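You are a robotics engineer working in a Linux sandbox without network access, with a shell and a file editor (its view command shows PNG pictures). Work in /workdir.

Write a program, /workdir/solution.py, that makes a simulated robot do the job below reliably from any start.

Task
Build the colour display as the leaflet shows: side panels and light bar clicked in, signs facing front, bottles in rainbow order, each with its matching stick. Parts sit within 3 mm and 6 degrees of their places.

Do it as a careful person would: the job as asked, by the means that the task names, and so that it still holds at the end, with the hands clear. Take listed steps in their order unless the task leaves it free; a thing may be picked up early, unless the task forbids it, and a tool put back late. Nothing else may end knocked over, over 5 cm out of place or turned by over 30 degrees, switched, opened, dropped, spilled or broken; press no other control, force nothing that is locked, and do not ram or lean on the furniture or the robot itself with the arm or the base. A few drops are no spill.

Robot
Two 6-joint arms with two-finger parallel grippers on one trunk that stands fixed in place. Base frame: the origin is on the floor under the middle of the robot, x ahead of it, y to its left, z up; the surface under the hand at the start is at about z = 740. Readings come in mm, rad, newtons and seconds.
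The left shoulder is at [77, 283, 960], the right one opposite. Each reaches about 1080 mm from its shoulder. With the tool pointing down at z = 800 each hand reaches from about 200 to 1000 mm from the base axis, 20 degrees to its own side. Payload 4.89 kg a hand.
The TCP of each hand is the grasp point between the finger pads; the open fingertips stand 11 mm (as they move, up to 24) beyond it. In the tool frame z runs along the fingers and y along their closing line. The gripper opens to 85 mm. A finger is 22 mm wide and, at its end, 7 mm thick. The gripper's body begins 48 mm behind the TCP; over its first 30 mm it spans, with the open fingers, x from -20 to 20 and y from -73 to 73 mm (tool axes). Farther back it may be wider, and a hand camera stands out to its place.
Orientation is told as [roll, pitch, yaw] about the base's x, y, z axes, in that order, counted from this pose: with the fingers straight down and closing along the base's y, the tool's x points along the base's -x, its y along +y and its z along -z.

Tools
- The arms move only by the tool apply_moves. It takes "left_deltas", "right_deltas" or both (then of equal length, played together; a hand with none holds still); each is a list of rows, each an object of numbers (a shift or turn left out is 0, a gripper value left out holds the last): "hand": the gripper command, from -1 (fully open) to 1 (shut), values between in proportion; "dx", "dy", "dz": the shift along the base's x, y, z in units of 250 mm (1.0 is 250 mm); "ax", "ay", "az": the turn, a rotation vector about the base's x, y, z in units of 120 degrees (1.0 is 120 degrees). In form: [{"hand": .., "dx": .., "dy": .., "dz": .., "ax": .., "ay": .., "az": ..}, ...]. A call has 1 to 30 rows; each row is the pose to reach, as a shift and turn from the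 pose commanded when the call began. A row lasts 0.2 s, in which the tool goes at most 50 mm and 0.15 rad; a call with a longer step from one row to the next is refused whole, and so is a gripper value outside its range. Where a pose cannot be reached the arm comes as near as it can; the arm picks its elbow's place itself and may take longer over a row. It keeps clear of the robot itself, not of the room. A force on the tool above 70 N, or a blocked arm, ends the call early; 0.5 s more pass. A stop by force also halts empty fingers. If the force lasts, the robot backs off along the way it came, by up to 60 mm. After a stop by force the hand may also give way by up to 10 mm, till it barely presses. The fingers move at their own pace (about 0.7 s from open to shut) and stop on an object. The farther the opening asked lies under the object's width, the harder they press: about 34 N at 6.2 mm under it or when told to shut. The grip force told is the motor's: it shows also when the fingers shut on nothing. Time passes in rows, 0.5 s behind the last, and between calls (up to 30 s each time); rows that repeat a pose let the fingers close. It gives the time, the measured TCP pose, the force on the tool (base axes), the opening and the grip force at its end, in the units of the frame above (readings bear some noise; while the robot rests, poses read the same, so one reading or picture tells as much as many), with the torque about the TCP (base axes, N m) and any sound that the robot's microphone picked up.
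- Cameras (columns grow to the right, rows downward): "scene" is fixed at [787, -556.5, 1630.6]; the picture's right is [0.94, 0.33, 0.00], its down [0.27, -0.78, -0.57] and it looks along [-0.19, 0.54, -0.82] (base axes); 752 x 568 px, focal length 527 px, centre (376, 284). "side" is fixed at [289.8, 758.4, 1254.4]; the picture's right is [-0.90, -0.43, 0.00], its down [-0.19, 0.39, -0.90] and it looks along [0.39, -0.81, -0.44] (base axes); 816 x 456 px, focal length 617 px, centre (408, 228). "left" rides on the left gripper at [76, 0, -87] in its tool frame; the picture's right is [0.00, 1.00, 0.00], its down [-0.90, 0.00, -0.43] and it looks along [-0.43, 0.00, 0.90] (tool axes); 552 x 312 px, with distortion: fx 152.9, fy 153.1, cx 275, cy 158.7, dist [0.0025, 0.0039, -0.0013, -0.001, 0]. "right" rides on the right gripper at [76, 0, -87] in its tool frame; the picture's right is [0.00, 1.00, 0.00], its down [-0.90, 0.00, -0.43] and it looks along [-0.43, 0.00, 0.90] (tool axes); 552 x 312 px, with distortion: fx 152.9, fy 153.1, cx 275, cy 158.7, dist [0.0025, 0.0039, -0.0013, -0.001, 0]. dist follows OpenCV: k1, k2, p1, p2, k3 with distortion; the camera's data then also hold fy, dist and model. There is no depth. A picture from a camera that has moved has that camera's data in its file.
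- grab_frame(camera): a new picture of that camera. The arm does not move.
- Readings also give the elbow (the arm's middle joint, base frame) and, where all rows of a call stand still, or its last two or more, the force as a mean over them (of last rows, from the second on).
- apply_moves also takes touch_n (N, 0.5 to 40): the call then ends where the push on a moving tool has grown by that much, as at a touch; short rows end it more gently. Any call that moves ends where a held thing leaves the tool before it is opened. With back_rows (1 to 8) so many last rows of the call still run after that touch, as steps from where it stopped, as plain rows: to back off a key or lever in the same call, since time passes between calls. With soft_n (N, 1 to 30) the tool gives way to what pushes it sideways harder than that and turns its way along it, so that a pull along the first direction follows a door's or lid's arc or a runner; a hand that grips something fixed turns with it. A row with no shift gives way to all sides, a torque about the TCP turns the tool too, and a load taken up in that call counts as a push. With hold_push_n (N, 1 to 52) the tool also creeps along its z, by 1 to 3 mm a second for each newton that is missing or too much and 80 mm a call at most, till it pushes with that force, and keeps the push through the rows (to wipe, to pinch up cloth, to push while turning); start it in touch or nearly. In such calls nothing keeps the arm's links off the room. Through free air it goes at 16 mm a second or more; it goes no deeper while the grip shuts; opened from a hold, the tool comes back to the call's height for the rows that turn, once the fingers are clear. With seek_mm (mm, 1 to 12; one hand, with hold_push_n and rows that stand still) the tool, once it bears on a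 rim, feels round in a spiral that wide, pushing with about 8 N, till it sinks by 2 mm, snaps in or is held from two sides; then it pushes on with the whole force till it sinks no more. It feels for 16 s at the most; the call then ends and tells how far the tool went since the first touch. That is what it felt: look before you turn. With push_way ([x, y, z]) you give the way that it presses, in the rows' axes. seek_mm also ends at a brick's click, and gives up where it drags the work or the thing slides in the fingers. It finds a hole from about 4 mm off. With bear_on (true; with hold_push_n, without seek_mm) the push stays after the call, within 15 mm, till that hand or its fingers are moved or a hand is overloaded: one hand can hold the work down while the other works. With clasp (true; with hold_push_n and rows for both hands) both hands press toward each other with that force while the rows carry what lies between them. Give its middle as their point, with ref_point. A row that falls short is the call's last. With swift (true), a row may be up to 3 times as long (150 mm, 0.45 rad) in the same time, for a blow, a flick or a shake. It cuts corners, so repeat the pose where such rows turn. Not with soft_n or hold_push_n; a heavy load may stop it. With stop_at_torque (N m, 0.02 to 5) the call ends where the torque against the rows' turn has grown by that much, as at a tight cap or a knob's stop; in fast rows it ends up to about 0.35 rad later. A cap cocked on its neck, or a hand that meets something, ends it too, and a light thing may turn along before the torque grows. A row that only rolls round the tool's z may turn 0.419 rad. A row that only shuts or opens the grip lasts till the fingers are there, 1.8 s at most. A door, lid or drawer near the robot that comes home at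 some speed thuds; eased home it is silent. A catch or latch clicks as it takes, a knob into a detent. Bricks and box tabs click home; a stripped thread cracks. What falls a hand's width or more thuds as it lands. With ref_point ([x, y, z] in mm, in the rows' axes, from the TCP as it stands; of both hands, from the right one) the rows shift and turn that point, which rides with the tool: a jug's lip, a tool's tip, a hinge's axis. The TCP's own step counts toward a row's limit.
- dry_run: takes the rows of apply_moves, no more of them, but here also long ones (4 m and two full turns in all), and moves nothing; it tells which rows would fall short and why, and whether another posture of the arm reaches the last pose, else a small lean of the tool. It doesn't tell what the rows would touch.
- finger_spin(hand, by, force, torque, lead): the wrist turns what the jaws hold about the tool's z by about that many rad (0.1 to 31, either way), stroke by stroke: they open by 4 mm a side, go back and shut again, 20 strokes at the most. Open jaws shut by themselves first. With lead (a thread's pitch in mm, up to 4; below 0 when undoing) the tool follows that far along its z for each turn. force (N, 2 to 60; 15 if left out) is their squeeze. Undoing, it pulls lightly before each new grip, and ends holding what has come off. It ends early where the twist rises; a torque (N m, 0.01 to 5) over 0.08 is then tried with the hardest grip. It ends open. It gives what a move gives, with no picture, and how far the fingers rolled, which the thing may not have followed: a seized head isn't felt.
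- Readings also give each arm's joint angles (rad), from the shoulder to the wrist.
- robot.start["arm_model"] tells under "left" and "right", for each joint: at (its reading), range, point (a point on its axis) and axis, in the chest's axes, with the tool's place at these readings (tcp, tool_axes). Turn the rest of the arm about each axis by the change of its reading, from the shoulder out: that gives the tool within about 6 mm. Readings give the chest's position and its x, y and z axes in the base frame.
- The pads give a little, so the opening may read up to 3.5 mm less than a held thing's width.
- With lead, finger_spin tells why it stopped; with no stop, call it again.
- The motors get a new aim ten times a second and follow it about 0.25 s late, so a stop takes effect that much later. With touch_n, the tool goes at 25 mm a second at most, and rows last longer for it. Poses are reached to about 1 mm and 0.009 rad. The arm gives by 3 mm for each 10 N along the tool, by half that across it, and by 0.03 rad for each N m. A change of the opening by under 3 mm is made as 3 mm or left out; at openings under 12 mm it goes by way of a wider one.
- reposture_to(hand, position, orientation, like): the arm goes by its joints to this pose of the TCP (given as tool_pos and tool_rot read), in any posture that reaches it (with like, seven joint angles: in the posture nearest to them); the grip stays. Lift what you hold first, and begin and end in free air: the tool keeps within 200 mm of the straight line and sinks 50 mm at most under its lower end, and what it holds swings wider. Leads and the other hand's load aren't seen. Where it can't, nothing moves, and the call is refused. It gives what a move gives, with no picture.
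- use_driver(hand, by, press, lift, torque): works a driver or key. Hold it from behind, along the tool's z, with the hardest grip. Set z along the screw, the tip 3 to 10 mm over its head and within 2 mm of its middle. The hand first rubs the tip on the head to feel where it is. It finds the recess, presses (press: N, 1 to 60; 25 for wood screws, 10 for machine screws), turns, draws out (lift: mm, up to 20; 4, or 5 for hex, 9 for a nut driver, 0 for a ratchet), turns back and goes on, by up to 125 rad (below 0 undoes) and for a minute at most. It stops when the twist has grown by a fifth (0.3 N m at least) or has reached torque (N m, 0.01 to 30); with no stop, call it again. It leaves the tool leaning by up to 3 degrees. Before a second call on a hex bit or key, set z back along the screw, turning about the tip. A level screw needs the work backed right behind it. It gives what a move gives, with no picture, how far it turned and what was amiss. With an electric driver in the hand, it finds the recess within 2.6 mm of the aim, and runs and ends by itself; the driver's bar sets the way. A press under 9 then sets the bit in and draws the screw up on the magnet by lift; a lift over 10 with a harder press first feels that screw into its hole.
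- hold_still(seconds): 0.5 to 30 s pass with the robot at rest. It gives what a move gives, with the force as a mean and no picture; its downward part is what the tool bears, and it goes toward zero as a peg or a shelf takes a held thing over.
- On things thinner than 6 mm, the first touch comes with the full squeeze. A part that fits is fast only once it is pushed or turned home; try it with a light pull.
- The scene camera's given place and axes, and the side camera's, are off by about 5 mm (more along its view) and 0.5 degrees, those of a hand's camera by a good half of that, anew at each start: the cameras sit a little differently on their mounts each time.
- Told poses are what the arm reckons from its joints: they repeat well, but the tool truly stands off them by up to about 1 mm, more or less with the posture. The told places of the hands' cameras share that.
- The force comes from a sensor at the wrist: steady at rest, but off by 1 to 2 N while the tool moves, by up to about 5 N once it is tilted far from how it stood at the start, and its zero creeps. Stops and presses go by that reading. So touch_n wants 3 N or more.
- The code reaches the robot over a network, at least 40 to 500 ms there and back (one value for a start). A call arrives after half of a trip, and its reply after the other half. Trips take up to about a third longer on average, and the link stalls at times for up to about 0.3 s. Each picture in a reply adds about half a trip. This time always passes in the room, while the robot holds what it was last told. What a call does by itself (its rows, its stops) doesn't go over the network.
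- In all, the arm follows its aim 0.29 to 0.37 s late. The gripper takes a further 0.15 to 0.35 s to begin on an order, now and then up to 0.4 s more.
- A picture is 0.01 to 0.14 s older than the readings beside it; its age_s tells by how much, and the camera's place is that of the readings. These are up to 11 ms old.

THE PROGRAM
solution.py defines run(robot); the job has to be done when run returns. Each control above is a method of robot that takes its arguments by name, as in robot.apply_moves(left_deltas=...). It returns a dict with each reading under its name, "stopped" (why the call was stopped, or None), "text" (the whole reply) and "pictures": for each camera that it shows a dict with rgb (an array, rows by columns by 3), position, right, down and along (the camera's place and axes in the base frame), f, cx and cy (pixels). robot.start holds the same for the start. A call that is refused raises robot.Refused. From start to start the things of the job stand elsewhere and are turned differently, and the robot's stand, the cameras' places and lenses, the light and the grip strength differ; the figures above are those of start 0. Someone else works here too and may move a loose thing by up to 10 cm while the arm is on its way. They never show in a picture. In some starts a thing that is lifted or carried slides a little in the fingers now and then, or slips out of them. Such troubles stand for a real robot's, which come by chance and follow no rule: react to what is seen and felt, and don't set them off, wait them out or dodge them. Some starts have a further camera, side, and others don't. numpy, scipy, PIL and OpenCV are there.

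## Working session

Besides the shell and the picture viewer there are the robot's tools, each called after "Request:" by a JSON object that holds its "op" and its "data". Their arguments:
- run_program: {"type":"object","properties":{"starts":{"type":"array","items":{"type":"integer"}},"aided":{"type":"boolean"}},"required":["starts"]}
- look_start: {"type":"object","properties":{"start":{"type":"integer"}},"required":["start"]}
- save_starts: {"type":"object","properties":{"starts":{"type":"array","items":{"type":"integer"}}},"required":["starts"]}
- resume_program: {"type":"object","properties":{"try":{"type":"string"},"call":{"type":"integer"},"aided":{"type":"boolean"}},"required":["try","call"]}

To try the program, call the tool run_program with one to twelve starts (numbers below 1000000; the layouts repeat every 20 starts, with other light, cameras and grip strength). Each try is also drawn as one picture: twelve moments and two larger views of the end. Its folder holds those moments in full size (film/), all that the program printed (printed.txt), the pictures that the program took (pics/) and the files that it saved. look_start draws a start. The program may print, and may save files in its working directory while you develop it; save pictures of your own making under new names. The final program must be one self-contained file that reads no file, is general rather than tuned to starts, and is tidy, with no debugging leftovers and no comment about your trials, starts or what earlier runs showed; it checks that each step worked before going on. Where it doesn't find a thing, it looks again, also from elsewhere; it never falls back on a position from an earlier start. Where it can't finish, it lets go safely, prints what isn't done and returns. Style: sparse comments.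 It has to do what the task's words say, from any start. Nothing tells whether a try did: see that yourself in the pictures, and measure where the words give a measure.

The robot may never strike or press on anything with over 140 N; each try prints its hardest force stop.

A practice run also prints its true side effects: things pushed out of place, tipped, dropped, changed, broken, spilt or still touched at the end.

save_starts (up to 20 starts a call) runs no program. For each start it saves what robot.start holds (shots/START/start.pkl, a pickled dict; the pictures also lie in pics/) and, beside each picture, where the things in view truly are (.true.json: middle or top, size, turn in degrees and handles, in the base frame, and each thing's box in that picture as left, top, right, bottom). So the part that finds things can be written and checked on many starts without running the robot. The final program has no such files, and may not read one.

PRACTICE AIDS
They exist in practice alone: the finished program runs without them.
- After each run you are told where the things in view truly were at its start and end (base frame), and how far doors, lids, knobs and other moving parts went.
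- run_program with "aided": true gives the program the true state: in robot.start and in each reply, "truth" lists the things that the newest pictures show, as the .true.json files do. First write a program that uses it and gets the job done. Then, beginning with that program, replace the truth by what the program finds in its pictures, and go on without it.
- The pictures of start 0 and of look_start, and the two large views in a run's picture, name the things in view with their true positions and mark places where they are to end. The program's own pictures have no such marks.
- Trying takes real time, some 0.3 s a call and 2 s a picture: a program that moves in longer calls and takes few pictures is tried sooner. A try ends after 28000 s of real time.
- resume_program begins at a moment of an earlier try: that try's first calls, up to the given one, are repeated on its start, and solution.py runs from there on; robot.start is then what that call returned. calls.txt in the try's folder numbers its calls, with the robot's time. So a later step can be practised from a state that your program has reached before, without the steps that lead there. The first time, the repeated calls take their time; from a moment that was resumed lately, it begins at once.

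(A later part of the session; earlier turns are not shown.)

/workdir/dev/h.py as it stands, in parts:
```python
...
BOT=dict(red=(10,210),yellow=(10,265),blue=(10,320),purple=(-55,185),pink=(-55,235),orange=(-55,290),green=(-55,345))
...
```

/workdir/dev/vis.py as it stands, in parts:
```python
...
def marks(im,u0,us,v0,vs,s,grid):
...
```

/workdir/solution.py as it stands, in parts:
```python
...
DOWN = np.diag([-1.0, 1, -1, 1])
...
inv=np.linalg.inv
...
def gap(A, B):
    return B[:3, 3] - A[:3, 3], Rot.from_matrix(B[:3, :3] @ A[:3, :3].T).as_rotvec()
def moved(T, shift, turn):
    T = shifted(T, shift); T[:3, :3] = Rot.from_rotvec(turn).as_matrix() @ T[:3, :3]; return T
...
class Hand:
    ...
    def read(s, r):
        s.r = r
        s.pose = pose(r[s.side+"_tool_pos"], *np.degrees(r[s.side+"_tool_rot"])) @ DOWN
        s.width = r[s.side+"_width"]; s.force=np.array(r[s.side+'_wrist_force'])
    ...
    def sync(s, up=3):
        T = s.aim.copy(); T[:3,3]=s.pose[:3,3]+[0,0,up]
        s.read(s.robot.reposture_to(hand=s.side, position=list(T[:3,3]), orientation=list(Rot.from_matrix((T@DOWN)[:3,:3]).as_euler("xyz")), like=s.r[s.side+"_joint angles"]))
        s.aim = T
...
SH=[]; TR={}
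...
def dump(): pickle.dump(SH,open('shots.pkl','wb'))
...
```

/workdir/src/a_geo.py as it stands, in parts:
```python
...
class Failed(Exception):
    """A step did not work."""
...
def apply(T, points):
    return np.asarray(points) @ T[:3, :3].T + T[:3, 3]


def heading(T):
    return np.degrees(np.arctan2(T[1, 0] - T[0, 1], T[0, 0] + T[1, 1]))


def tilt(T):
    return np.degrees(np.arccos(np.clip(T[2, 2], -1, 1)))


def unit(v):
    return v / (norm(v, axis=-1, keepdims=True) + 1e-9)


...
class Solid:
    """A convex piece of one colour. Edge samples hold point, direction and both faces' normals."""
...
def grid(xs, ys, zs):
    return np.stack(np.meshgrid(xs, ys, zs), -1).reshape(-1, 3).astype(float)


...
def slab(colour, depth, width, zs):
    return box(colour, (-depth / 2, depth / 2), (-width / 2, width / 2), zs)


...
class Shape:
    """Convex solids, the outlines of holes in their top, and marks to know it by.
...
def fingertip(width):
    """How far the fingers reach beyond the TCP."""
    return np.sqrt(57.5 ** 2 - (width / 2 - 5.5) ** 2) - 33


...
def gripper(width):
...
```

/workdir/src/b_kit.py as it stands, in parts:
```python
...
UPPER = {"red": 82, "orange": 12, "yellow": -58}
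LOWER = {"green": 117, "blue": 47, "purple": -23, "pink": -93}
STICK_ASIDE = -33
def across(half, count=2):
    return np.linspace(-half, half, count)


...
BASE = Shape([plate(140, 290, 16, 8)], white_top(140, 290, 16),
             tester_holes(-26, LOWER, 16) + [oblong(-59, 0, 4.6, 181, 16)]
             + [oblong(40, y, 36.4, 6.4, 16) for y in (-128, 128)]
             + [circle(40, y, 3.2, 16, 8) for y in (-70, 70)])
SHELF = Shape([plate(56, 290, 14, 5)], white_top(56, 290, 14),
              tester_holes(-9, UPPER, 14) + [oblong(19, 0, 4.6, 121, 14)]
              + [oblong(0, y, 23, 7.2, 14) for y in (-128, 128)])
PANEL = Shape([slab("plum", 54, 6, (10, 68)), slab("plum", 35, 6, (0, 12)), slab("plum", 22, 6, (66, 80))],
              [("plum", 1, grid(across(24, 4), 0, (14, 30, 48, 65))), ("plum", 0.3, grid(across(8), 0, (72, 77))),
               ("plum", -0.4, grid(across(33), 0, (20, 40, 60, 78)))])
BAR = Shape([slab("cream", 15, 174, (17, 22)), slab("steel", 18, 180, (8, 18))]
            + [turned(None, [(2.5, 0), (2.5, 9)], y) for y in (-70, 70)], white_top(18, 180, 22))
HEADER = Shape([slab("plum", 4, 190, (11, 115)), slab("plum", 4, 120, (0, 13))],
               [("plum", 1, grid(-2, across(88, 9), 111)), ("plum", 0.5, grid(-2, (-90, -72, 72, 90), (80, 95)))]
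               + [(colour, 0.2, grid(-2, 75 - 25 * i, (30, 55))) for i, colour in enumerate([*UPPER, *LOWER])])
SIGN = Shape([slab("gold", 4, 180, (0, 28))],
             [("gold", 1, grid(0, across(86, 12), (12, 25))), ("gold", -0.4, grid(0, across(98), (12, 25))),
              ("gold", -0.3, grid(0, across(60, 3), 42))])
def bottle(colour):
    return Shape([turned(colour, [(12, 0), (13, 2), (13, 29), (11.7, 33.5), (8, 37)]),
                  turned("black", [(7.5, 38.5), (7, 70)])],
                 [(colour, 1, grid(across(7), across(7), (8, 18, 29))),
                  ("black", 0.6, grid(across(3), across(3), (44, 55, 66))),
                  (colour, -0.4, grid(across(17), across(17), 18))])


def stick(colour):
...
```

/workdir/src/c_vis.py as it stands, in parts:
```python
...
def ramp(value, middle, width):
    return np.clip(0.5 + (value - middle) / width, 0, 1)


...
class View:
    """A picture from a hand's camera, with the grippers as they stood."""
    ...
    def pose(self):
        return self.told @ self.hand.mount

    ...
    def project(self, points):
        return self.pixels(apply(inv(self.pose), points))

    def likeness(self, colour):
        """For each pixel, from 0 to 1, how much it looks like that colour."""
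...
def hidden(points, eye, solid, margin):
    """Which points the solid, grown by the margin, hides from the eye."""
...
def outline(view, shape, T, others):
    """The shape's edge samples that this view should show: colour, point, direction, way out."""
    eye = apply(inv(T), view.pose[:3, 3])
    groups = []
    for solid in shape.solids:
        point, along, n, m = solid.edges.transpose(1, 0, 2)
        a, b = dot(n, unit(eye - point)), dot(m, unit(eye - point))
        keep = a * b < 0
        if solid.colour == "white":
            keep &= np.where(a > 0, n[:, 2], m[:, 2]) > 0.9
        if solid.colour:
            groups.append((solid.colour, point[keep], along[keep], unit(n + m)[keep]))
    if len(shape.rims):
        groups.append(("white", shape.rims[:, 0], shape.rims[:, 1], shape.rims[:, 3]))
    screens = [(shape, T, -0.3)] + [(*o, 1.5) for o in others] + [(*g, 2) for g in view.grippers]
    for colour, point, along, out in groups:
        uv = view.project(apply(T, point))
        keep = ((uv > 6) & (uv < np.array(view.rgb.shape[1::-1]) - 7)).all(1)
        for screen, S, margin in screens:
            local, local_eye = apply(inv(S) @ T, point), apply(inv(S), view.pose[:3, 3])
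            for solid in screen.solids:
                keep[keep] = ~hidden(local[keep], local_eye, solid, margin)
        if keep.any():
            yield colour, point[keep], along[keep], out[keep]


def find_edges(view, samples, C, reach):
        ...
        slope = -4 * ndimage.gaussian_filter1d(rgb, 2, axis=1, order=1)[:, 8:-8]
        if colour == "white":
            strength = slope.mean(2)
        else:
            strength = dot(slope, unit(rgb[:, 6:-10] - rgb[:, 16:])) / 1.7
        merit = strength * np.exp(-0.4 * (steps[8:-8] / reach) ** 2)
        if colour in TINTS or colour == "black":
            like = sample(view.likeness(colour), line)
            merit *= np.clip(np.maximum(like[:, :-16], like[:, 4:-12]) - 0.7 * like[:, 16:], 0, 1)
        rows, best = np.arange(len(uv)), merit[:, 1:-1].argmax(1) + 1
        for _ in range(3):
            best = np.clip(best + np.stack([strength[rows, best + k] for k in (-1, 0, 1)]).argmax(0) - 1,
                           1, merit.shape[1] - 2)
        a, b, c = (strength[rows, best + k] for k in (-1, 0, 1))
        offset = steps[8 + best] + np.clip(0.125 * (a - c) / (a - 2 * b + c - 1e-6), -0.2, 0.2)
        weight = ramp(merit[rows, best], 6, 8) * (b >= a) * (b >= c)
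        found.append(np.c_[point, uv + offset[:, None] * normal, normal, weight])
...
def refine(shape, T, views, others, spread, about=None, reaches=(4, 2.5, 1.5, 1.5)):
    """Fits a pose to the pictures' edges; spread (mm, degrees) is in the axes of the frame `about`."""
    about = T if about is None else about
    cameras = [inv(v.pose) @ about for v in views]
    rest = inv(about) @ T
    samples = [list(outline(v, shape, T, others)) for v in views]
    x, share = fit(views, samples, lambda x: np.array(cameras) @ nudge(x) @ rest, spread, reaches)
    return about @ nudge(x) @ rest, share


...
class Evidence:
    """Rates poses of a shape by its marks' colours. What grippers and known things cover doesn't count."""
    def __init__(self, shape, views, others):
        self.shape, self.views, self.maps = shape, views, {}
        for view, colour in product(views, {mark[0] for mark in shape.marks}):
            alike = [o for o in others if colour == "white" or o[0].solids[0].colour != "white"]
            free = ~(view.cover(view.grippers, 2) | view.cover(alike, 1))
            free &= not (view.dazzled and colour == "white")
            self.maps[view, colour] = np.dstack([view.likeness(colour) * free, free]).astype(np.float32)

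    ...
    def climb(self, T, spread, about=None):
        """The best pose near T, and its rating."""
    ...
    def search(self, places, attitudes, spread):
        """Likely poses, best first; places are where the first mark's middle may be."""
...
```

View /workdir/v/a.png

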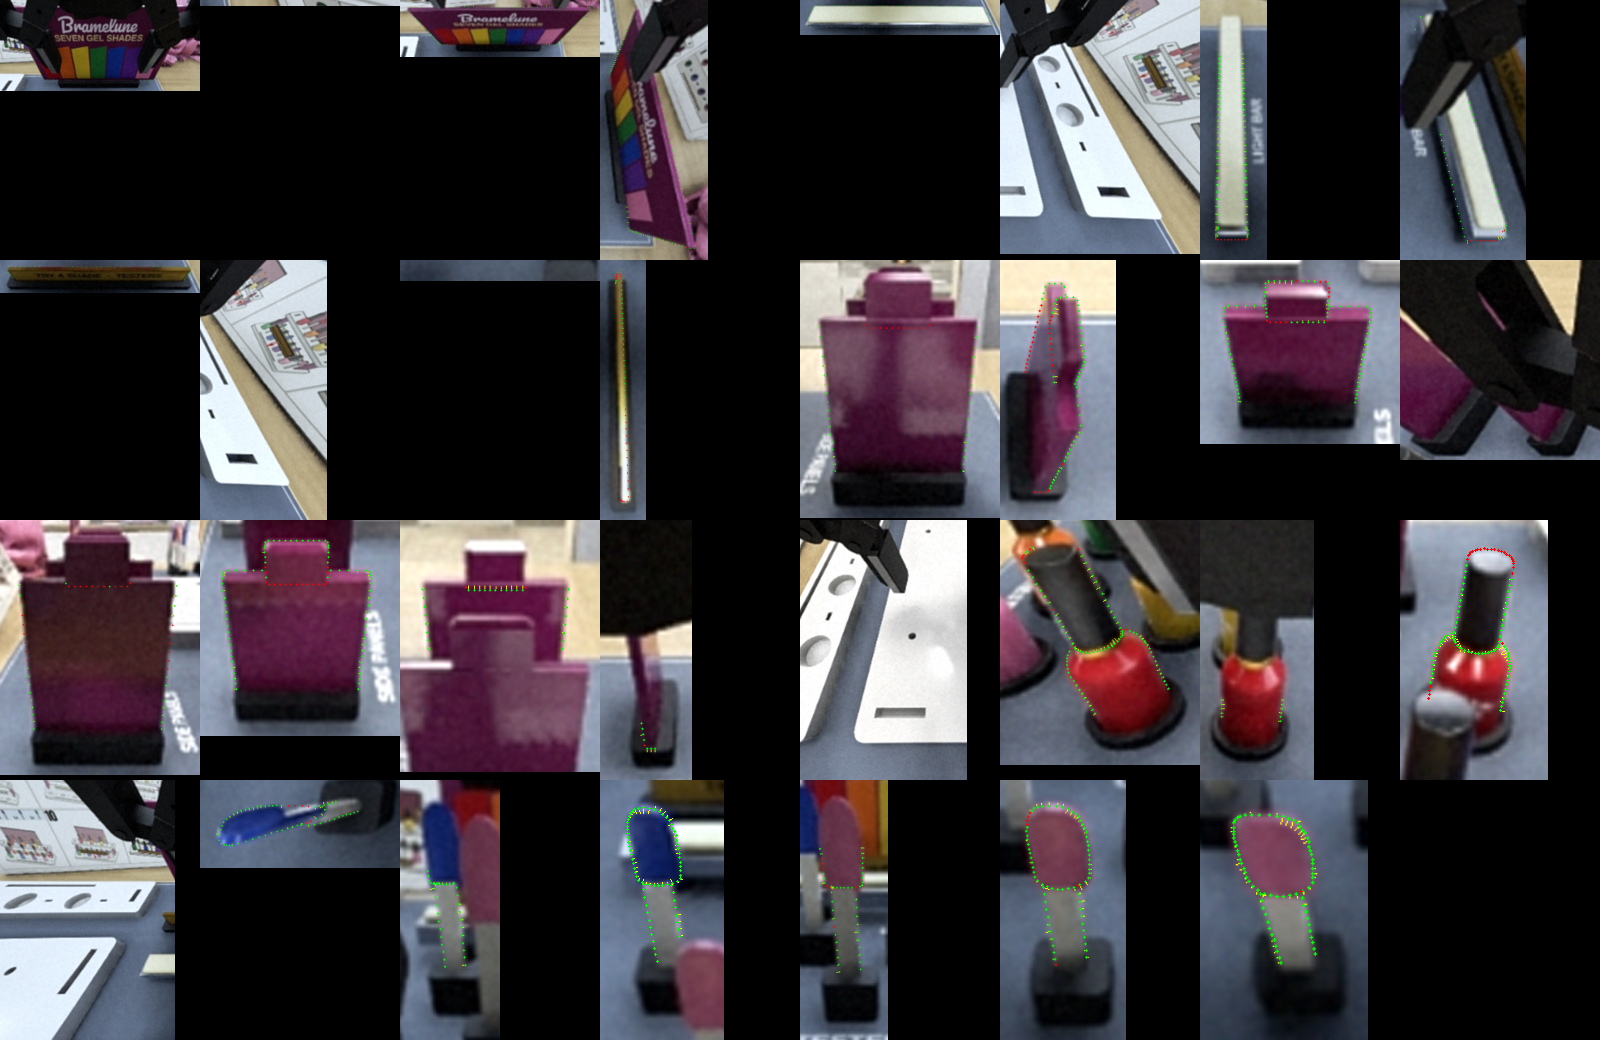

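```bash
cd /workdir/src; python3 - <<'E'
s=open('c_vis.py').read()
s=s.replace('''    screens = [(shape, T, -0.3)] + [(*o, 1.5) for o in others] + [(*g, 2) for g in view.grippers]
    for colour, point, along, out in groups:
        uv = view.project(apply(T, point))
        keep = ((uv > 6) & (uv < np.array(view.rgb.shape[1::-1]) - 7)).all(1)
''','''    screens = [(*o, 1.5) for o in others] + [(*g, 2) for g in view.grippers]
    for owner, point, along, out in groups:
        uv = view.project(apply(T, point))
        keep = ((uv > 6) & (uv < np.array(view.rgb.shape[1::-1]) - 7)).all(1)
        for solid in shape.solids:
            if solid is not owner:
                keep &= ~hidden(point, eye, solid, 0.3 if solid.colour == owner.colour else -0.3)
''')
s=s.replace("groups.append((solid.colour, point[keep]","groups.append((solid, point[keep]").replace('groups.append(("white", shape.rims','groups.append((shape.solids[0], shape.rims').replace("yield colour, point[keep]","yield owner.colour, point[keep]")
s=s.replace("0.7 * like[:, 16:], 0, 1)","0.7 * like[:, 16:], 0.2, 1)")
s=s.replace("np.dstack([view.likeness(colour) * free, free]).astype(np.float32)","np.float32(np.dstack([view.likeness(colour) * free, free]))")
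s=s.replace('''            free &= not (view.dazzled and colour == "white")
''','''            if view.dazzled:
                free = free * (0 if colour == "white" else 0.3)
''')
open('c_vis.py','w').write(s)
E
cat >> b_kit.py <<'E'


def grips(at, yaws, pitches, beyond):
    """Tool poses in a part's frame that pinch it at a point so far beyond the TCP."""
    return [pose(at, pitch=pitch, yaw=yaw) @ DOWN @ pose((0, 0, -beyond)) for pitch in pitches for yaw in yaws]


class Part:
    holder = 0       # how deep it stands in its holder
    stand = 0        # its foot's height over the board there
    turns = range(-90, 90, 6)
    alike = (0,)     # turns about z that leave it the same
    leans = (0,)     # pitches at which it may rest in a slot
    play = (1.5, 1.5, 2)
    clicks = False
    lean_in = 0      # pitch at which it is put in
    sink = 6         # how far under its seat it is pushed while feeling for it
    pinches = ()     # where to take it when it has fallen: a frame whose y is the closing line, and a width

    def __init__(self, name, shape, on, seat, depth):
        self.name, self.shape, self.on, self.place, self.depth = name, shape, on, pose(seat), depth
        self.pose = None
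        self.middle = (shape.skin.min(0) + shape.skin.max(0)) / 2

    @property
    def seat(self):
        return self.on.pose @ self.place

    def in_seat(self):
        return norm(gap(self.seat, self.pose)[0]) < 3 and tilt(self.pose) < 12

    def straight(self):
        return self.in_seat() and (len(self.leans) == 1 or tilt(self.pose) < 3)


class Panel(Part):
    holder, stand, width, clicks, alike = 10, 1.5, 6, True, (0, 180)
    grips = grips((0, 0, 62), (0,), (-10, -22), 12)
    pinches = [(pose((0, 0, 24), yaw=90), 54)]


class Bar(Part):
    stand, width, clicks, alike, play = 3, 18, True, (0, 180), (0.4, 1, 2)
    grips = grips((0, 0, 13), (90, -90), (0,), 22)
    pinches = [(pose((0, y, 14), **turn), width) for y in (-48, 48)
               for turn, width in (({"roll": 90}, 14), ({"yaw": 90}, 18))]


class Shelf(Part):
    width, turns, play = 56, range(0, 360, 6), (0.1, 0.1, 2)
    grips = grips((0, 0, 7), (90, -90), (0,), 15.3)


class Header(Part):
    holder, stand, width, turns, leans, play = 11, 1.5, 4, range(0, 360, 8), (0, -6.5, 6.5), (0.3, 2, 1.5)
    grips = grips((0, 0, 103), (90, -90), (0,), 12)


class Sign(Part):
    holder, stand, width, play, lean_in, sink = 10, 0, 4, (0.3, 1.5, 1.5), -4, -2.5
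    grips = grips((0, 0, 24), (90, -90), (0,), 21)
    pinches = [(pose((0, y, 14), roll=90), 28) for y in (-48, 48)]


class Bottle(Part):
    holder, width, turns, play = 6, 15, (0,), (0.3, 0.3, 0)
    alike = (0, 30, -30, 60, -60, 90, -90)
    grips = grips((0, 0, 57), (0,), (-10, -22), 12)
    pinches = [(pose((0, 0, 14), yaw=yaw), 26) for yaw in range(0, 180, 10)]


class Stick(Part):
    holder, width, turns, leans, lean_in = 16, 14, (0,), (0, -6, 6), -1.3
    grips = grips((1.5, 0, 66), (0,), (-10, -22), 12)
    pinches = [(pose((0, 0, 20)), 8)]


def leaflet(base):
    """The parts in the order in which they go on."""
    shelf = Shelf("shelf", SHELF, base, (40, 0, 74), 12)
    parts = [Panel("right side panel", PANEL, base, (40, -128, 6), 10),
             Panel("left side panel", PANEL, base, (40, 128, 6), 10),
             Bar("light bar", BAR, base, (40, 0, 8), 8),
             shelf, Header("header sign", HEADER, shelf, (19, 0, 4), 10)]
    for row, on, x, z in ((UPPER, shelf, -9, 5), (LOWER, base, -26, 7)):
        parts += [Bottle(c + " bottle", bottle(c), on, (x, y, z), 9) for c, y in row.items()]
        parts += [Stick(c + " stick", stick(c), on, (x, y + STICK_ASIDE, z), 9) for c, y in row.items()]
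    return parts + [Sign("front sign", SIGN, base, (-59, 0, 8), 8)]
E
cat > d_hand.py <<'E'


# ---------------------------------------------------------------- moving

def blend(A, B, share):
    """A tool pose between A and B, turning the way that keeps the wrist off its stop."""
    turns = [heading(T @ DOWN) for T in (A, B)]
    swings = [gap(pose(yaw=turn) @ DOWN, T)[1] for turn, T in zip(turns, (A, B))]
    at, turn, swing = ((1 - share) * a + share * b for a, b in ((A[:3, 3], B[:3, 3]), turns, swings))
    return moved(pose(at, yaw=turn) @ DOWN, turn=swing)


def line(A, B, step):
    shift, turn = gap(A, B)
    turn = max(norm(turn), np.radians(abs(heading(A @ DOWN) - heading(B @ DOWN))))
    count = int(np.ceil(max(norm(shift) / step, turn / 0.12, 1e-3)))
    return [blend(A, B, i / count) for i in range(1, count + 1)]


class Ground:
    """Heights of the known things, seen from above."""

    CELL = 2.5

    def __init__(self, things, floor, margin):
        self.heights = np.full((480, 800), floor)
        for shape, T in things:
            points = apply(T, shape.skin)
            np.maximum.at(self.heights, self.cells(points), points[:, 2])
        self.heights = ndimage.maximum_filter(self.heights, 1 + 2 * round(margin / self.CELL))

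    def cells(self, points):
        return tuple(np.clip((points[:, :2] + (0, 1000)) / self.CELL, 0, (479, 799)).astype(int).T)

    def lift(self, points):
        """How far the points must rise to be clear."""
        return (self.heights[self.cells(points)] - points[:, 2]).max()


class Hand:
    """One arm. `aim` is the pose last commanded, `grip` the tool's pose in the held part's frame."""

    def __init__(self, robot, side):
        self.robot, self.side = robot, side
        self.outward = 1 if side == "left" else -1
        self.shoulder = np.array(robot.start["arm_model"][side]["point"][0][:2])
        self.mount, self.balance, self.dazzled = np.eye(4), np.ones(3), False
        self.part, self.grip, self.clicked = None, None, False
        self.read(robot.start)
        self.aim, self.opening = self.pose, 85

    def read(self, reply):
        self.pose = pose(reply[self.side + "_tool_pos"], *np.degrees(reply[self.side + "_tool_rot"])) @ DOWN
        self.width = reply[self.side + "_width"]
        self.joints = reply[self.side + "_joint angles"]
        heard = reply["text"].partition("heard")[2]
        self.clicked |= "snap" in heard or "click" in heard
        if self.part:
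            self.part.pose = self.pose @ inv(self.grip)
            if self.width < 1.5 or "left the tool" in (reply["stopped"] or ""):
                self.part, self.aim = None, self.pose
                raise Failed("it left the fingers")

    def rows(self, path):
        keys = ("dx", "dy", "dz", "ax", "ay", "az", "hand")
        steps = [np.r_[shift / 250, np.degrees(turn) / 120, 1 - self.opening / 42.5]
                 for shift, turn in (gap(self.aim, T) for T in path)]
        return {self.side + "_deltas": [dict(zip(keys, step.tolist())) for step in steps]}

    def play(self, path, **options):
        """Runs along the poses; tells whether something stopped it."""
        for first in range(0, len(path), 30):
            piece = path[first:first + 30]
            reply = self.robot.apply_moves(**self.rows(piece), **options)
            self.aim = piece[-1]
            self.read(reply)
            if reply["stopped"]:
                nearest = min(piece, key=lambda T: norm(gap(T, self.pose)[0]))
                self.aim = moved(nearest, UP * gap(nearest, self.pose)[0])
                return True
        return False

    def arrived(self, goal):
        shift, turn = gap(goal, self.pose)
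        return norm(shift) < 1.8 and norm(turn) < 0.02

    def settle(self):
        """Makes the commanded pose known again after a contact or a shortfall."""
        goal = moved(self.pose, 3 * UP)
        angles = Rotation.from_matrix((goal @ DOWN)[:3, :3]).as_euler("xyz")
        try:
            reply = self.robot.reposture_to(hand=self.side, position=goal[:3, 3].tolist(),
                                            orientation=angles.tolist(), like=list(self.joints))
        except self.robot.Refused:
            self.aim = self.pose
        else:
            self.aim = goal
            self.read(reply)

    def follow(self, path, exact=True):
        if self.play(path):
            raise Failed("the arm was stopped on its way")
        if not self.arrived(path[-1]):
            self.settle()
            if exact and (self.play(line(self.aim, path[-1], 20)) or not self.arrived(path[-1])):
                self.settle()
                raise Failed("it is out of reach")

    def shift(self, by, step=20, **options):
        return self.play(line(self.aim, moved(self.aim, by), step), **options)

    def feel(self, down, step=2.2):
        return self.shift(-down * UP, step, touch_n=4)

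    def press(self, force):
        self.play([self.aim] * 8, hold_push_n=force, push_way=[0, 0, -1])
        self.aim = moved(self.aim, UP * (gap(self.aim, self.pose)[0] - 0.4 * force))

    def open(self, opening):
        self.opening = min(opening, 85)
        self.play([self.aim])

    def close_on(self, part, grip, width):
        self.open(0)
        if not max(width - 3.5, 1.5) < self.width < width + 2.5:
            self.open(max(width, self.width) + 12)
            raise Failed("the fingers didn't get it")
        self.part, self.grip = part, grip

    def let_go(self, clearance=10):
        self.part = None
        self.open(self.width + clearance)

    def reaches(self, *path):
        return "every row is in reach" in self.robot.dry_run(**self.rows(path))["text"]

    @property
    def shape(self):
        return gripper(2 * round(self.width / 2))
E
cat > e_job.py <<'E'


# ---------------------------------------------------------------- the job

# the leaflet leans behind the kit
BACKDROP = Shape([Solid(None, np.r_[grid((200, 340), across(480), 0), grid(340, across(480), 260)])])
FALLEN = [pose(yaw=yaw) @ pose(**side) for yaw in range(0, 360, 12)
          for side in ({}, {"roll": 90}, {"pitch": 90}, {"pitch": -90})]


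class Job:
    def __init__(self, robot):
        self.robot = robot
        self.hands = [Hand(robot, "left"), Hand(robot, "right")]
        self.base = Part("base", BASE, None, (0, 0, 0), 0)
        self.parts = leaflet(self.base)
        self.holders = []
        self.done = set()

    # ---- getting about

    def other(self, hand):
        return self.hands[hand is self.hands[0]]

    def things(self, without=None):
        parts = [p for p in [self.base] + self.parts if p is not without and p.pose is not None]
        return [(p.shape, p.pose) for p in parts] + [(shape, self.base.pose @ T) for shape, T in self.holders]

    def ground(self, without, margin, extra=()):
        return Ground(self.things(without) + list(extra), self.base.pose[2, 3], margin)

    def travel(self, hand, goal, exact=True):
        """Goes to the goal by a low way that is clear of the known things. An inexact goal may be raised."""
        ground = self.ground(hand.part, 10, [(BACKDROP, self.base.pose)])
        body = np.r_[hand.shape.skin[::7], gripper(2 * round(hand.opening / 2)).skin[::7]]
        if hand.part:
            body = np.r_[hand.shape.skin[::7], apply(inv(hand.grip), hand.part.shape.skin[::3])]

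        def lift(T):
            return max(0, ground.lift(apply(T, body)) + 20)

        if not exact:
            goal = moved(goal, UP * lift(goal))
        front, ways = -self.base.pose[:3, 0], []
        for first, last in product((0, 45, 90, 135) if hand.part else (0, 90), repeat=2):
            a, b = moved(hand.aim, first * front), moved(goal, last * front)
            way = [hand.aim] + line(hand.aim, a, 12) + line(a, b, 12) + line(b, goal, 12)
            at = np.array([T[:3, 3] for T in way])
            run = np.r_[0, norm(np.diff(at[:, :2], axis=0), axis=1).cumsum()]
            needed = at[:, 2] + [lift(T) for T in way]
            heights = (needed - 2 * np.maximum(abs(run - run[:, None]) - 12, 0)).max(1)
            cost = len(way) * (heights.mean() - at[:, 2].min() + 40) + 10 * heights.max()
            ways.append((cost, [moved(T, UP * (z - T[2, 3])) for T, z in zip(way, heights)]))
        way = min(ways, key=lambda w: w[0])[1]
        path = line(hand.aim, way[0], 40) + [way[0]]
        for T, after in zip(way, way[1:] + way[-1:]):
            shift, turn = gap(path[-1], after)
            if norm(shift) > 40 or norm(turn) > 0.12 or T is way[-1]:
                path += line(path[-1], T, 45)
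        hand.follow(path + [way[-1]] + line(way[-1], goal, 30) + [goal], exact)

    def park(self, hand):
        spot = self.base.pose @ pose((-130, 480 * hand.outward, 220)) @ DOWN
        if norm(gap(spot, hand.pose)[0]) > 50:
            self.travel(hand, spot, exact=False)

    def back_off(self, hand, by=60):
        hand.shift(UP * by)
        hand.settle()

    def by_nearness(self, *poses):
        return sorted(self.hands, key=lambda h: max(norm(T[:2, 3] - h.shoulder) for T in poses) + 120 * h.dazzled)

    # ---- looking

    def view(self, hand, reply=None):
        reply = reply or self.robot.grab_frame(camera=hand.side)
        return View(reply["pictures"][hand.side], hand, [(h.shape, h.pose) for h in self.hands])

    def look(self, hand, at, pitch=-10, yaw=0):
        """A picture with the shut fingers at this place in the base's frame."""
        hand.opening = 0
        self.travel(hand, self.base.pose @ pose(at, pitch=pitch, yaw=yaw) @ DOWN, exact=False)
        return self.view(hand)

    def look_round(self, hand, part, offsets):
        points = apply(inv(self.base.pose) @ part.pose, part.shape.skin)
        top = np.r_[points[:, :2].mean(0), points[:, 2].max()]
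        return [self.look(hand, top + (x, y * hand.outward, z)) for x, y, z in offsets]

    def survey(self, hand):
        self.park(self.other(hand))
        spots = [(-30, -150, 175, -10), (90, 80, 175, 10), (-30, 200, 155, -10), (90, 270, 175, 0), (-30, 350, 155, -10)]
        return [self.look(hand, (x, y * hand.outward, z), pitch) for x, y, z, pitch in spots]

    def find_base(self):
        views = [self.view(hand, self.robot.start) for hand in self.hands]
        places = grid(np.arange(300, 1000, 10), np.arange(-500, 500, 10), 765)
        for x in (500, 700, None):
            found = Evidence(BASE, views, []).search(
                places, [pose(yaw=yaw) for yaw in range(-90, 90, 10)], (5, 5, 0, 0, 0, 3))
            fits = [refine(BASE, found[0][0] @ pose(yaw=yaw), [view], [], (8, 8, 8, 0, 0, 3))
                    for view in views for yaw in (0, 180)]
            T, share = max(fits, key=lambda f: f[1])
            if share > 0.6:
                self.base.pose = T
                return
            for hand in self.hands if x else ():
                hand.follow(line(hand.aim, pose((x, 200 * hand.outward, 1080)) @ DOWN, 40), exact=False)
                views.append(self.view(hand))
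        raise Failed("the base isn't to be seen")

    def calibrate(self, hand):
        self.park(self.other(hand))
        side = hand.outward
        views = [self.look(hand, (0, 100 * side, 215), 15)]
        self.base.pose = refine(BASE, self.base.pose, views, [], (8, 8, 8, 0, 0, 3), reaches=(7, 4, 2))[0]
        for rise in (0, 25):
            spots = [(0, 50 * side, 22, 0), (10, -20 * side, -25, 0), (0, 60, 0, 90), (0, -60, 0, -90)]
            views += [self.look(hand, (x, y, 100 + rise), pitch, yaw) for x, y, pitch, yaw in spots]
            self.base.pose, share = calibrate(hand, views, self.base.pose)
            hand.dazzled = np.mean([view.dazzled for view in views]) > 0.5
            if share > (0.35 if hand.dazzled else 0.7):
                return views
        raise Failed("the %s camera doesn't show the base clearly" % hand.side)

    def measure(self, part, T, views):
        """The pose near T that fits the pictures best, and the share of its edges that they show."""
        others = self.things(part)
        if tilt(T) > 12:
            return refine(part.shape, T, views, others, (3, 3, 3, 8, 8, 4 * part.play[2]), T @ pose(part.middle))
        upright = pose(T[:3, 3], yaw=heading(T))
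        return max((refine(part.shape, upright @ pose(pitch=lean), views, others, (2, 2, 0.4, *part.play))
                    for lean in part.leans), key=lambda f: f[1])

    def spot(self, part, views, fallen):
        """Seeks the part all over the board, standing or in any pose; tells whether it was found."""
        part.pose = None
        evidence = Evidence(part.shape, views, [t for t in self.things() if t[0].marks])
        xs, ys = np.arange(-200, 280, 4), np.arange(-480, 480, 4)
        level = part.stand + part.shape.marks[0][2][:, 2].mean()
        found = evidence.search(apply(self.base.pose, grid(xs, ys, level)),
                                [self.base.pose @ pose(yaw=yaw) for yaw in part.turns],
                                (3, 3, 0, 0, 0, 3 * (len(part.turns) > 1)))
        found = [(*self.measure(part, T, views), rating) for T, rating in found[:2] if rating > 0.2]
        if fallen:
            guesses = evidence.search(apply(self.base.pose, grid(xs, ys, np.arange(-7, 125, 5))), FALLEN,
                                      (3, 3, 3, 10, 10, 10))
            found += [(*refine(part.shape, T, views, [], (3, 3, 3, 8, 8, 4 * part.play[2]), T @ pose(part.middle)),
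                       rating - 0.1) for T, rating in guesses if rating > 0.25]
        if found:
            part.pose = max(found, key=lambda f: f[1] + f[2])[0]
        return bool(found)

    def take_stock(self):
        self.find_base()
        views = [view for hand in self.hands for view in self.calibrate(hand) + self.survey(hand)]
        for part in sorted(self.parts, key=lambda p: -len(p.shape.skin)):
            if self.spot(part, views, False) and part.holder:
                foot = part.shape.skin[part.shape.skin[:, 2] < part.holder - 1]
                holder = Shape([slab(None, *np.ptp(foot[:, :2], axis=0) + 10, (-part.stand, part.holder))])
                self.holders.append((holder, inv(self.base.pose) @ part.pose))
        panels = [p for p in self.parts[:2] if p.pose is not None]
        for panel, T in zip(panels, sorted((p.pose for p in panels), key=lambda T: T[1, 3])):
            panel.pose = T

    def seek(self, part):
        """Finds a part that isn't where it was: first round there, then everywhere."""
        views = []
        if part.pose is not None:
            hand = self.by_nearness(part.pose)[0]
            self.park(self.other(hand))
            x, y, _ = apply(inv(self.base.pose) @ part.pose, part.middle)
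            views += [self.look(hand, (x + dx, y + dy, 130)) for dx, dy in ((-40, 90), (60, 0), (-40, -90))]
            if self.spot(part, views, True):
                return
        if not self.spot(part, views + [view for hand in self.hands for view in self.survey(hand)], True):
            raise Failed("it isn't to be seen")

    def follow_board(self, views, on):
        """The board slides easily and takes everything on it along."""
        T, share = refine(BASE, self.base.pose, views, self.things(self.base), (2, 2, 0.4, 0, 0, 0.3))
        if share > 0.4:
            slide = T @ inv(self.base.pose)
            for part in [self.base] + self.parts:
                if part.pose is not None and all(hand.part is not part for hand in self.hands):
                    part.pose = slide @ part.pose
        if on is not self.base:
            T, share = refine(on.shape, on.pose, views, self.things(on), (1, 1, 0.4, 0, 0, 0.2))
            if share > 0.4:
                on.pose = T

    def inspect_grip(self, hand):
        """Has the other hand look at how the held part sits in the fingers."""
        part, eye = hand.part, self.other(hand)
        views = [self.view(hand)]
        x, y, z = apply(inv(self.base.pose) @ part.pose, part.middle)
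        eye.opening = 0
        for dx, dy, roll, pitch in ((-20, 165, -25, 0), (-130, 130, -20, -20)):
            at = (x + dx, y + dy * eye.outward, z + 50)
            self.travel(eye, self.base.pose @ pose(at, roll * eye.outward, pitch) @ DOWN, exact=False)
            views.append(self.view(eye))
        self.park(eye)
        self.follow_board(views, part.on)
        pads = hand.pose @ pose((0, 0, 12))
        fits = [refine(part.shape, pads @ pose(pitch=turn) @ inv(pads) @ moved(part.pose, -slide * UP), views,
                       self.things(part), (2, 0.2, 3, 0.4, 4, 0.2), pads)
                for slide, turn in ((0, 0), (5, 0), (10, 0), (15, 0), (0, -6), (0, 6))]
        T, share = max(fits, key=lambda f: f[1])
        if share > 0.35:
            part.pose, hand.grip = T, inv(T) @ hand.pose

    # ---- taking

    def plan(self, part):
        """A hand, a turn of the part's frame and a grip that serve both where it stands and at its seat."""
        ground = self.ground(part, 0)
        opened = gripper(2 * round(part.width / 2) + 14).skin
        for hand in self.by_nearness(part.pose, part.seat) if tilt(part.pose) < 35 else ():
            self.park(self.other(hand))
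            options = []
            for turn, grip in product(part.alike, part.grips):
                take, put = part.pose @ pose(yaw=turn) @ grip, part.seat @ grip
                twists = [heading(T @ DOWN) + 20 * hand.outward for T in (take, put)]
                cost = (50 * max(0, ground.lift(apply(take, opened))) + 3 * tilt(grip @ DOWN)
                        + max(map(abs, twists)) + 2 * abs(turn) * (turn < 180))
                options.append((cost, turn, grip, take, put))
            for _, turn, grip, take, put in sorted(options, key=lambda o: o[0])[:3]:
                if hand.reaches(moved(take, 45 * UP), take, blend(take, moved(put, 90 * UP), 0.5),
                                moved(put, (part.depth + 25) * UP), put):
                    return hand, turn, grip
        return None

    def take(self, part):
        """Looks at the part from close by and grips it; False if it isn't there."""
        plan = self.plan(part)
        if not plan:
            return self.take_fallen(part)
        hand, turn, grip = plan
        part.pose = part.pose @ pose(yaw=turn)
        seated = part.in_seat()
        aside = -90 if abs(grip[1, 1]) > 0.5 else 0
        views = self.look_round(hand, part, [(-10, aside, 60)])
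        hand.opening = part.width + 14
        self.travel(hand, moved(part.pose @ grip, 60 * UP), exact=False)
        views.append(self.view(hand))
        self.follow_board(views, self.base)
        T, share = self.measure(part, part.pose, views)
        if share < (0.2 if hand.dazzled else 0.7 if isinstance(part, Shelf) else 0.42):
            return False
        part.pose = T
        if not seated and tilt(T) < 3:
            square = pose(apply(T, (0, 0, grip[2, 3] - 12)), yaw=heading(T)) @ pose((0, 0, 12 - grip[2, 3]))
            grip = inv(T) @ square @ grip
        above = moved(T @ grip, 40 * UP)
        hand.follow(line(hand.aim, above, 20) + [above])
        if hand.shift(-40 * UP, 5, touch_n=8):
            raise Failed("the fingers met something")
        hand.close_on(part, grip, part.width)
        return True

    def take_fallen(self, part):
        """Picks up a part that lies, and passes it to the other hand's proper grip."""
        giver = self.by_nearness(part.pose)[0]
        taker = self.other(giver)
        self.park(taker)
        views = self.look_round(giver, part, [(-20, 60, 50), (70, 0, 50), (-20, -60, 50)])
        T, share = self.measure(part, part.pose, views)
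        if share < 0.3:
            return False
        part.pose = T
        floor = min(self.base.pose[2, 3], apply(T, part.shape.skin)[:, 2].min())
        ground = Ground(self.things(part), floor, 0)
        options = []
        for (pinch, width), pitch, yaw in product(part.pinches, range(0, 360, 10), (0, 180)):
            tool = T @ pinch @ pose(pitch=pitch) @ pose((0, 0, 10 - fingertip(width)), yaw=yaw)
            if tilt(tool @ DOWN) < 50:
                lift = max(0, ground.lift(apply(tool, gripper(width + 10).skin)))
                if lift < 11:
                    for grip in part.grips:
                        meeting, cost = self.meeting(giver, inv(T) @ tool, grip)
                        cost += tilt(tool @ DOWN) + 200 * abs(tool[2, 1]) + 0.2 * abs(heading(tool @ DOWN))
                        options.append((cost, tool, width, lift, meeting, grip))
        for _, tool, width, lift, meeting, grip in sorted(options, key=lambda o: o[0])[:12]:
            if giver.reaches(moved(tool, 60 * UP), tool) and giver.reaches(meeting @ inv(T) @ tool):
                break
        else:
            raise Failed("it lies where the fingers can't get at it")
        giver.opening = width + 10
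        self.travel(giver, moved(tool, 35 * UP))
        if giver.feel(35):
            giver.shift(UP * (0.6 + fingertip(width) - fingertip(width + 10)))
        giver.close_on(part, inv(T) @ giver.pose, width)
        self.back_off(giver, 40)
        self.travel(giver, meeting @ giver.grip)
        self.pass_over(giver, taker, grip)
        return True

    def meeting(self, giver, held, grip):
        """A pose of the part in which both tools point down and at each other, and how awkward it is."""
        a, b = held[:3, 2], grip[:3, 2]
        sideways = np.array([0, -giver.outward, 0])
        T = np.eye(4)
        T[:3, :3] = Rotation.align_vectors([-UP, sideways], [unit(a + b), unit(a - b)])[0].as_matrix()
        T[:3, 3] = (self.base.pose[0, 3] - 70, 0, self.base.pose[2, 3] + 230) - apply(T, grip[:3, 3])
        hands = [apply(T @ g, gripper(20).skin[::40]) for g in (held, grip)]
        room = norm(hands[0][:, None] - hands[1], axis=2).min()
        twist = max(abs(heading(T @ g @ DOWN)) for g in (held, grip))
        return T, 20 * max(0, 20 - room) + 3 * max(0, twist - 120) + 60 * abs(a @ b) + tilt(grip @ DOWN)

    def pass_over(self, giver, taker, grip):
        part = giver.part
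        taker.opening = part.width + 24
        self.travel(taker, part.pose @ grip @ pose((0, 0, -70)))
        views = [self.view(taker), self.view(giver)]
        pads = giver.pose @ pose((0, 0, 20))
        T = Evidence(part.shape, views, []).climb(part.pose, (1.5, 0.3, 1.5, 2, 5, 1), pads)[0]
        T = max((refine(part.shape, start, views, [], (2, 0.5, 2, 4, 6, 1), pads) for start in (part.pose, T)),
                key=lambda f: f[1])[0]
        giver.grip = inv(T) @ giver.pose
        before = T @ grip @ pose((0, 0, -45))
        taker.follow(line(taker.aim, before, 20) + line(before, T @ grip, 10))
        taker.close_on(part, grip, part.width)
        giver.let_go(14)
        giver.shift(-60 * giver.aim[:3, 2])
        self.park(giver)
        self.travel(taker, moved(part.seat @ grip, (part.depth + 30) * UP))
        self.inspect_grip(taker)

    # ---- putting

    def height(self, part):
        return gap(part.seat, part.pose)[0][2]

    def aim_foot(self, hand, offset, height):
        """The pose to command for the foot to be at this offset from its seat, given how the tool truly tilts."""
        part = hand.part
        foot = hand.aim[:3, 3] + hand.pose[:3, :3] @ inv(hand.grip)[:3, 3]
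        shift = apply(part.seat, (*offset, 0)) - foot
        return moved(hand.aim, (*shift[:2], height - self.height(part)))

    def hover(self, hand):
        part = hand.part
        return moved(part.seat @ pose(pitch=part.lean_in) @ hand.grip, (part.depth + 20) * UP)

    def lower(self, hand, offset, start):
        """Feels down at this offset from the seat; gives the height over it at which the part stops."""
        hand.play(line(hand.aim, self.aim_foot(hand, offset, start), 10))
        hand.feel(self.height(hand.part) + hand.part.sink)
        return self.height(hand.part)

    def feel_in(self, hand):
        """Dabs the part round its seat, likeliest place first, till it sinks in; False if it doesn't."""
        part = hand.part
        offsets = grid(across(3, 31), across(3, 31), 0)[:, :2]
        covers = np.prod(ramp(0.55, abs(offsets[:, None] - offsets), 0.5), axis=2)
        belief = (1 + dot(offsets, offsets) / 1.2) ** -2.5
        start = self.height(part)
        for _ in range(9):
            height = self.lower(hand, offsets[(covers @ belief).argmax()], start)
            if height < part.depth - 3.5:
                return True
            if height > part.depth + 2:
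                break
            missed = apply(inv(part.seat), part.pose[:3, 3])[:2]
            belief *= 1 - 0.9 * covers[norm(offsets - missed, axis=1).argmin()]
            start = height + 4
        return False

    def put(self, hand):
        part = hand.part
        self.travel(hand, self.hover(hand))
        views = [self.view(hand)]
        self.follow_board(views, part.on)
        if isinstance(part, (Stick, Bottle, Shelf)):
            T, share = refine(part.shape, part.pose, views, self.things(part), (0.5, 0.15, 0.3, 1, 0.7, 0.2),
                              hand.pose @ pose((0, 0, 12)), (2.5, 1.5, 1.5))
            if share > 0.5:
                part.pose, hand.grip = T, inv(T) @ hand.pose
        hand.clicked = False
        for _ in range(4):
            hand.play(line(hand.aim, self.hover(hand), 20))
            if self.feel_in(hand):
                return
            self.back_off(hand, 20)
            self.inspect_grip(hand)
        raise Failed("it doesn't go in")

    def click_in(self, hand):
        part = hand.part
        if not hand.clicked:
            hand.press(24)
            hand.shift(UP * gap(hand.aim, hand.pose)[0], 5)
        hand.let_go()
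        part.pose = part.seat
        self.back_off(hand)
        for y in (0, -50, 50) if isinstance(part, Bar) else (0, 0):
            if not hand.clicked:
                hand.opening = 0
                self.travel(hand, part.seat @ pose((0, y, 2 * part.middle[2] + 40), yaw=heading(hand.grip @ DOWN))
                            @ DOWN)
                hand.feel(25)
                hand.press(50)
                self.back_off(hand)
        if not hand.clicked:
            raise Failed("it didn't click")

    def release(self, hand):
        part = hand.part
        if part.clicks:
            return self.click_in(hand)
        if part.sink > 0 and self.height(part) > 2:
            hand.shift(-UP * (self.height(part) + 3), 1.5, touch_n=10)
        if isinstance(part, Stick):
            # it stays upright only with its foot against the slot's back wall
            hand.play(line(hand.aim, self.aim_foot(hand, (1.3, 0), self.height(part) + 0.7), 0.5))
        hand.let_go(6 if isinstance(part, Sign) else 10)
        part.pose = part.seat
        hand.shift(70 * (-hand.aim[:3, 2] if isinstance(part, Sign) else UP))
        hand.settle()

    def mount(self, part):
        if part.pose is None or not self.take(part):
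            self.seek(part)
            return False
        hand = next(h for h in self.hands if h.part)
        if part.in_seat():
            hand.play(line(hand.aim, moved(self.hover(hand), -(part.depth + 18) * UP), 1.5))
            hand.feel(6)
        else:
            hand.shift(20 * UP, 6)
            self.put(hand)
        self.release(hand)
        return self.check(part, [self.view(hand)])

    def check(self, part, views):
        """Whether the pictures show the part upright in its seat."""
        others = self.things(part)
        fits = [refine(part.shape, part.seat @ pose((0, 0, 5), pitch=lean) @ pose((0, 0, -5)), views, others,
                       (0.4, 0.4, 0.3, 0.7, 0.7, 0.2), reaches=(2, 1.5)) for lean in part.leans]
        part.pose, share = max(fits, key=lambda f: f[1])
        return part.clicks or (share > 0.25 and part.straight())

    def free_hands(self):
        """Sets down whatever is held and raises the hands."""
        for hand in self.hands:
            if hand.part:
                try:
                    hand.feel(200, 4)
                except Failed:
                    pass
                hand.let_go()
            if hand.pose[2, 3] < self.base.pose[2, 3] + 200:
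                self.back_off(hand)

    def attempt(self, part):
        for _ in range(7):
            try:
                if self.mount(part):
                    self.done.add(part)
                    return
            except (Failed, self.robot.Refused) as trouble:
                print("%s: %s" % (part.name, trouble))
                self.free_hands()

    def review(self):
        """Looks the display over; gives the parts that turn out to be amiss."""
        views = []
        for hand in self.hands:
            self.park(self.other(hand))
            views += [self.look(hand, (x, y * hand.outward, z)) for x, y, z in ((-10, 50, 210), (-60, 170, 170))]
        self.follow_board(views, self.parts[3] if self.parts[3] in self.done else self.base)
        return [part for part in self.parts if part in self.done and not self.check(part, views)]

    def build(self):
        for hand in self.hands:
            hand.settle()
        self.take_stock()
        todo = self.parts
        for _ in range(3):
            for part in todo:
                needs = self.parts[:2] if isinstance(part, Shelf) else [part.on]
                if all(p is self.base or p in self.done for p in needs):
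                    self.attempt(part)
            todo = self.review()
            self.done -= set(todo)
            if not todo:
                break
        for hand in self.hands:
            self.park(hand)


def run(robot):
    job = Job(robot)
    try:
        job.build()
    except (Failed, robot.Refused) as trouble:
        print("Stopped:", trouble)
        if job.base.pose is not None:
            job.free_hands()
    missing = [part.name for part in job.parts if part not in job.done]
    print("Not done: " + ", ".join(missing) if missing else "The display is built.")
E
cat > z_dev.py <<'E'


# ---- development overlay
import pickle, time, traceback
np.set_printoptions(precision=2,suppress=True,linewidth=200)
LOG=open('log.txt','w'); ST=dict(t=0,truth={},job=None,n=0); SH=[]
def log(*a): print('%.0f'%ST['t'],*a,file=LOG,flush=True)
def e6(T): return np.r_[T[:3,3],Rotation.from_matrix(T[:3,:3]).as_euler('xyz',degrees=True)].round(1)
def tname(p): return {'shelf':'upper display shelf'}.get(p.name,p.name.replace(' bottle',' tester bottle').replace(' stick',' tester stick'))
def err(p,T=None):
    t=ST['truth'].get(tname(p)); T=p.pose if T is None else T
    if not t or T is None: return ''
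    return 'ERR %s tilt %s/%.1f'%((apply(T,p.middle)-t['centre']).round(1),t['tilt'],tilt(T))
def wrap(cls,name,after=None,before=None):
    f=getattr(cls,name)
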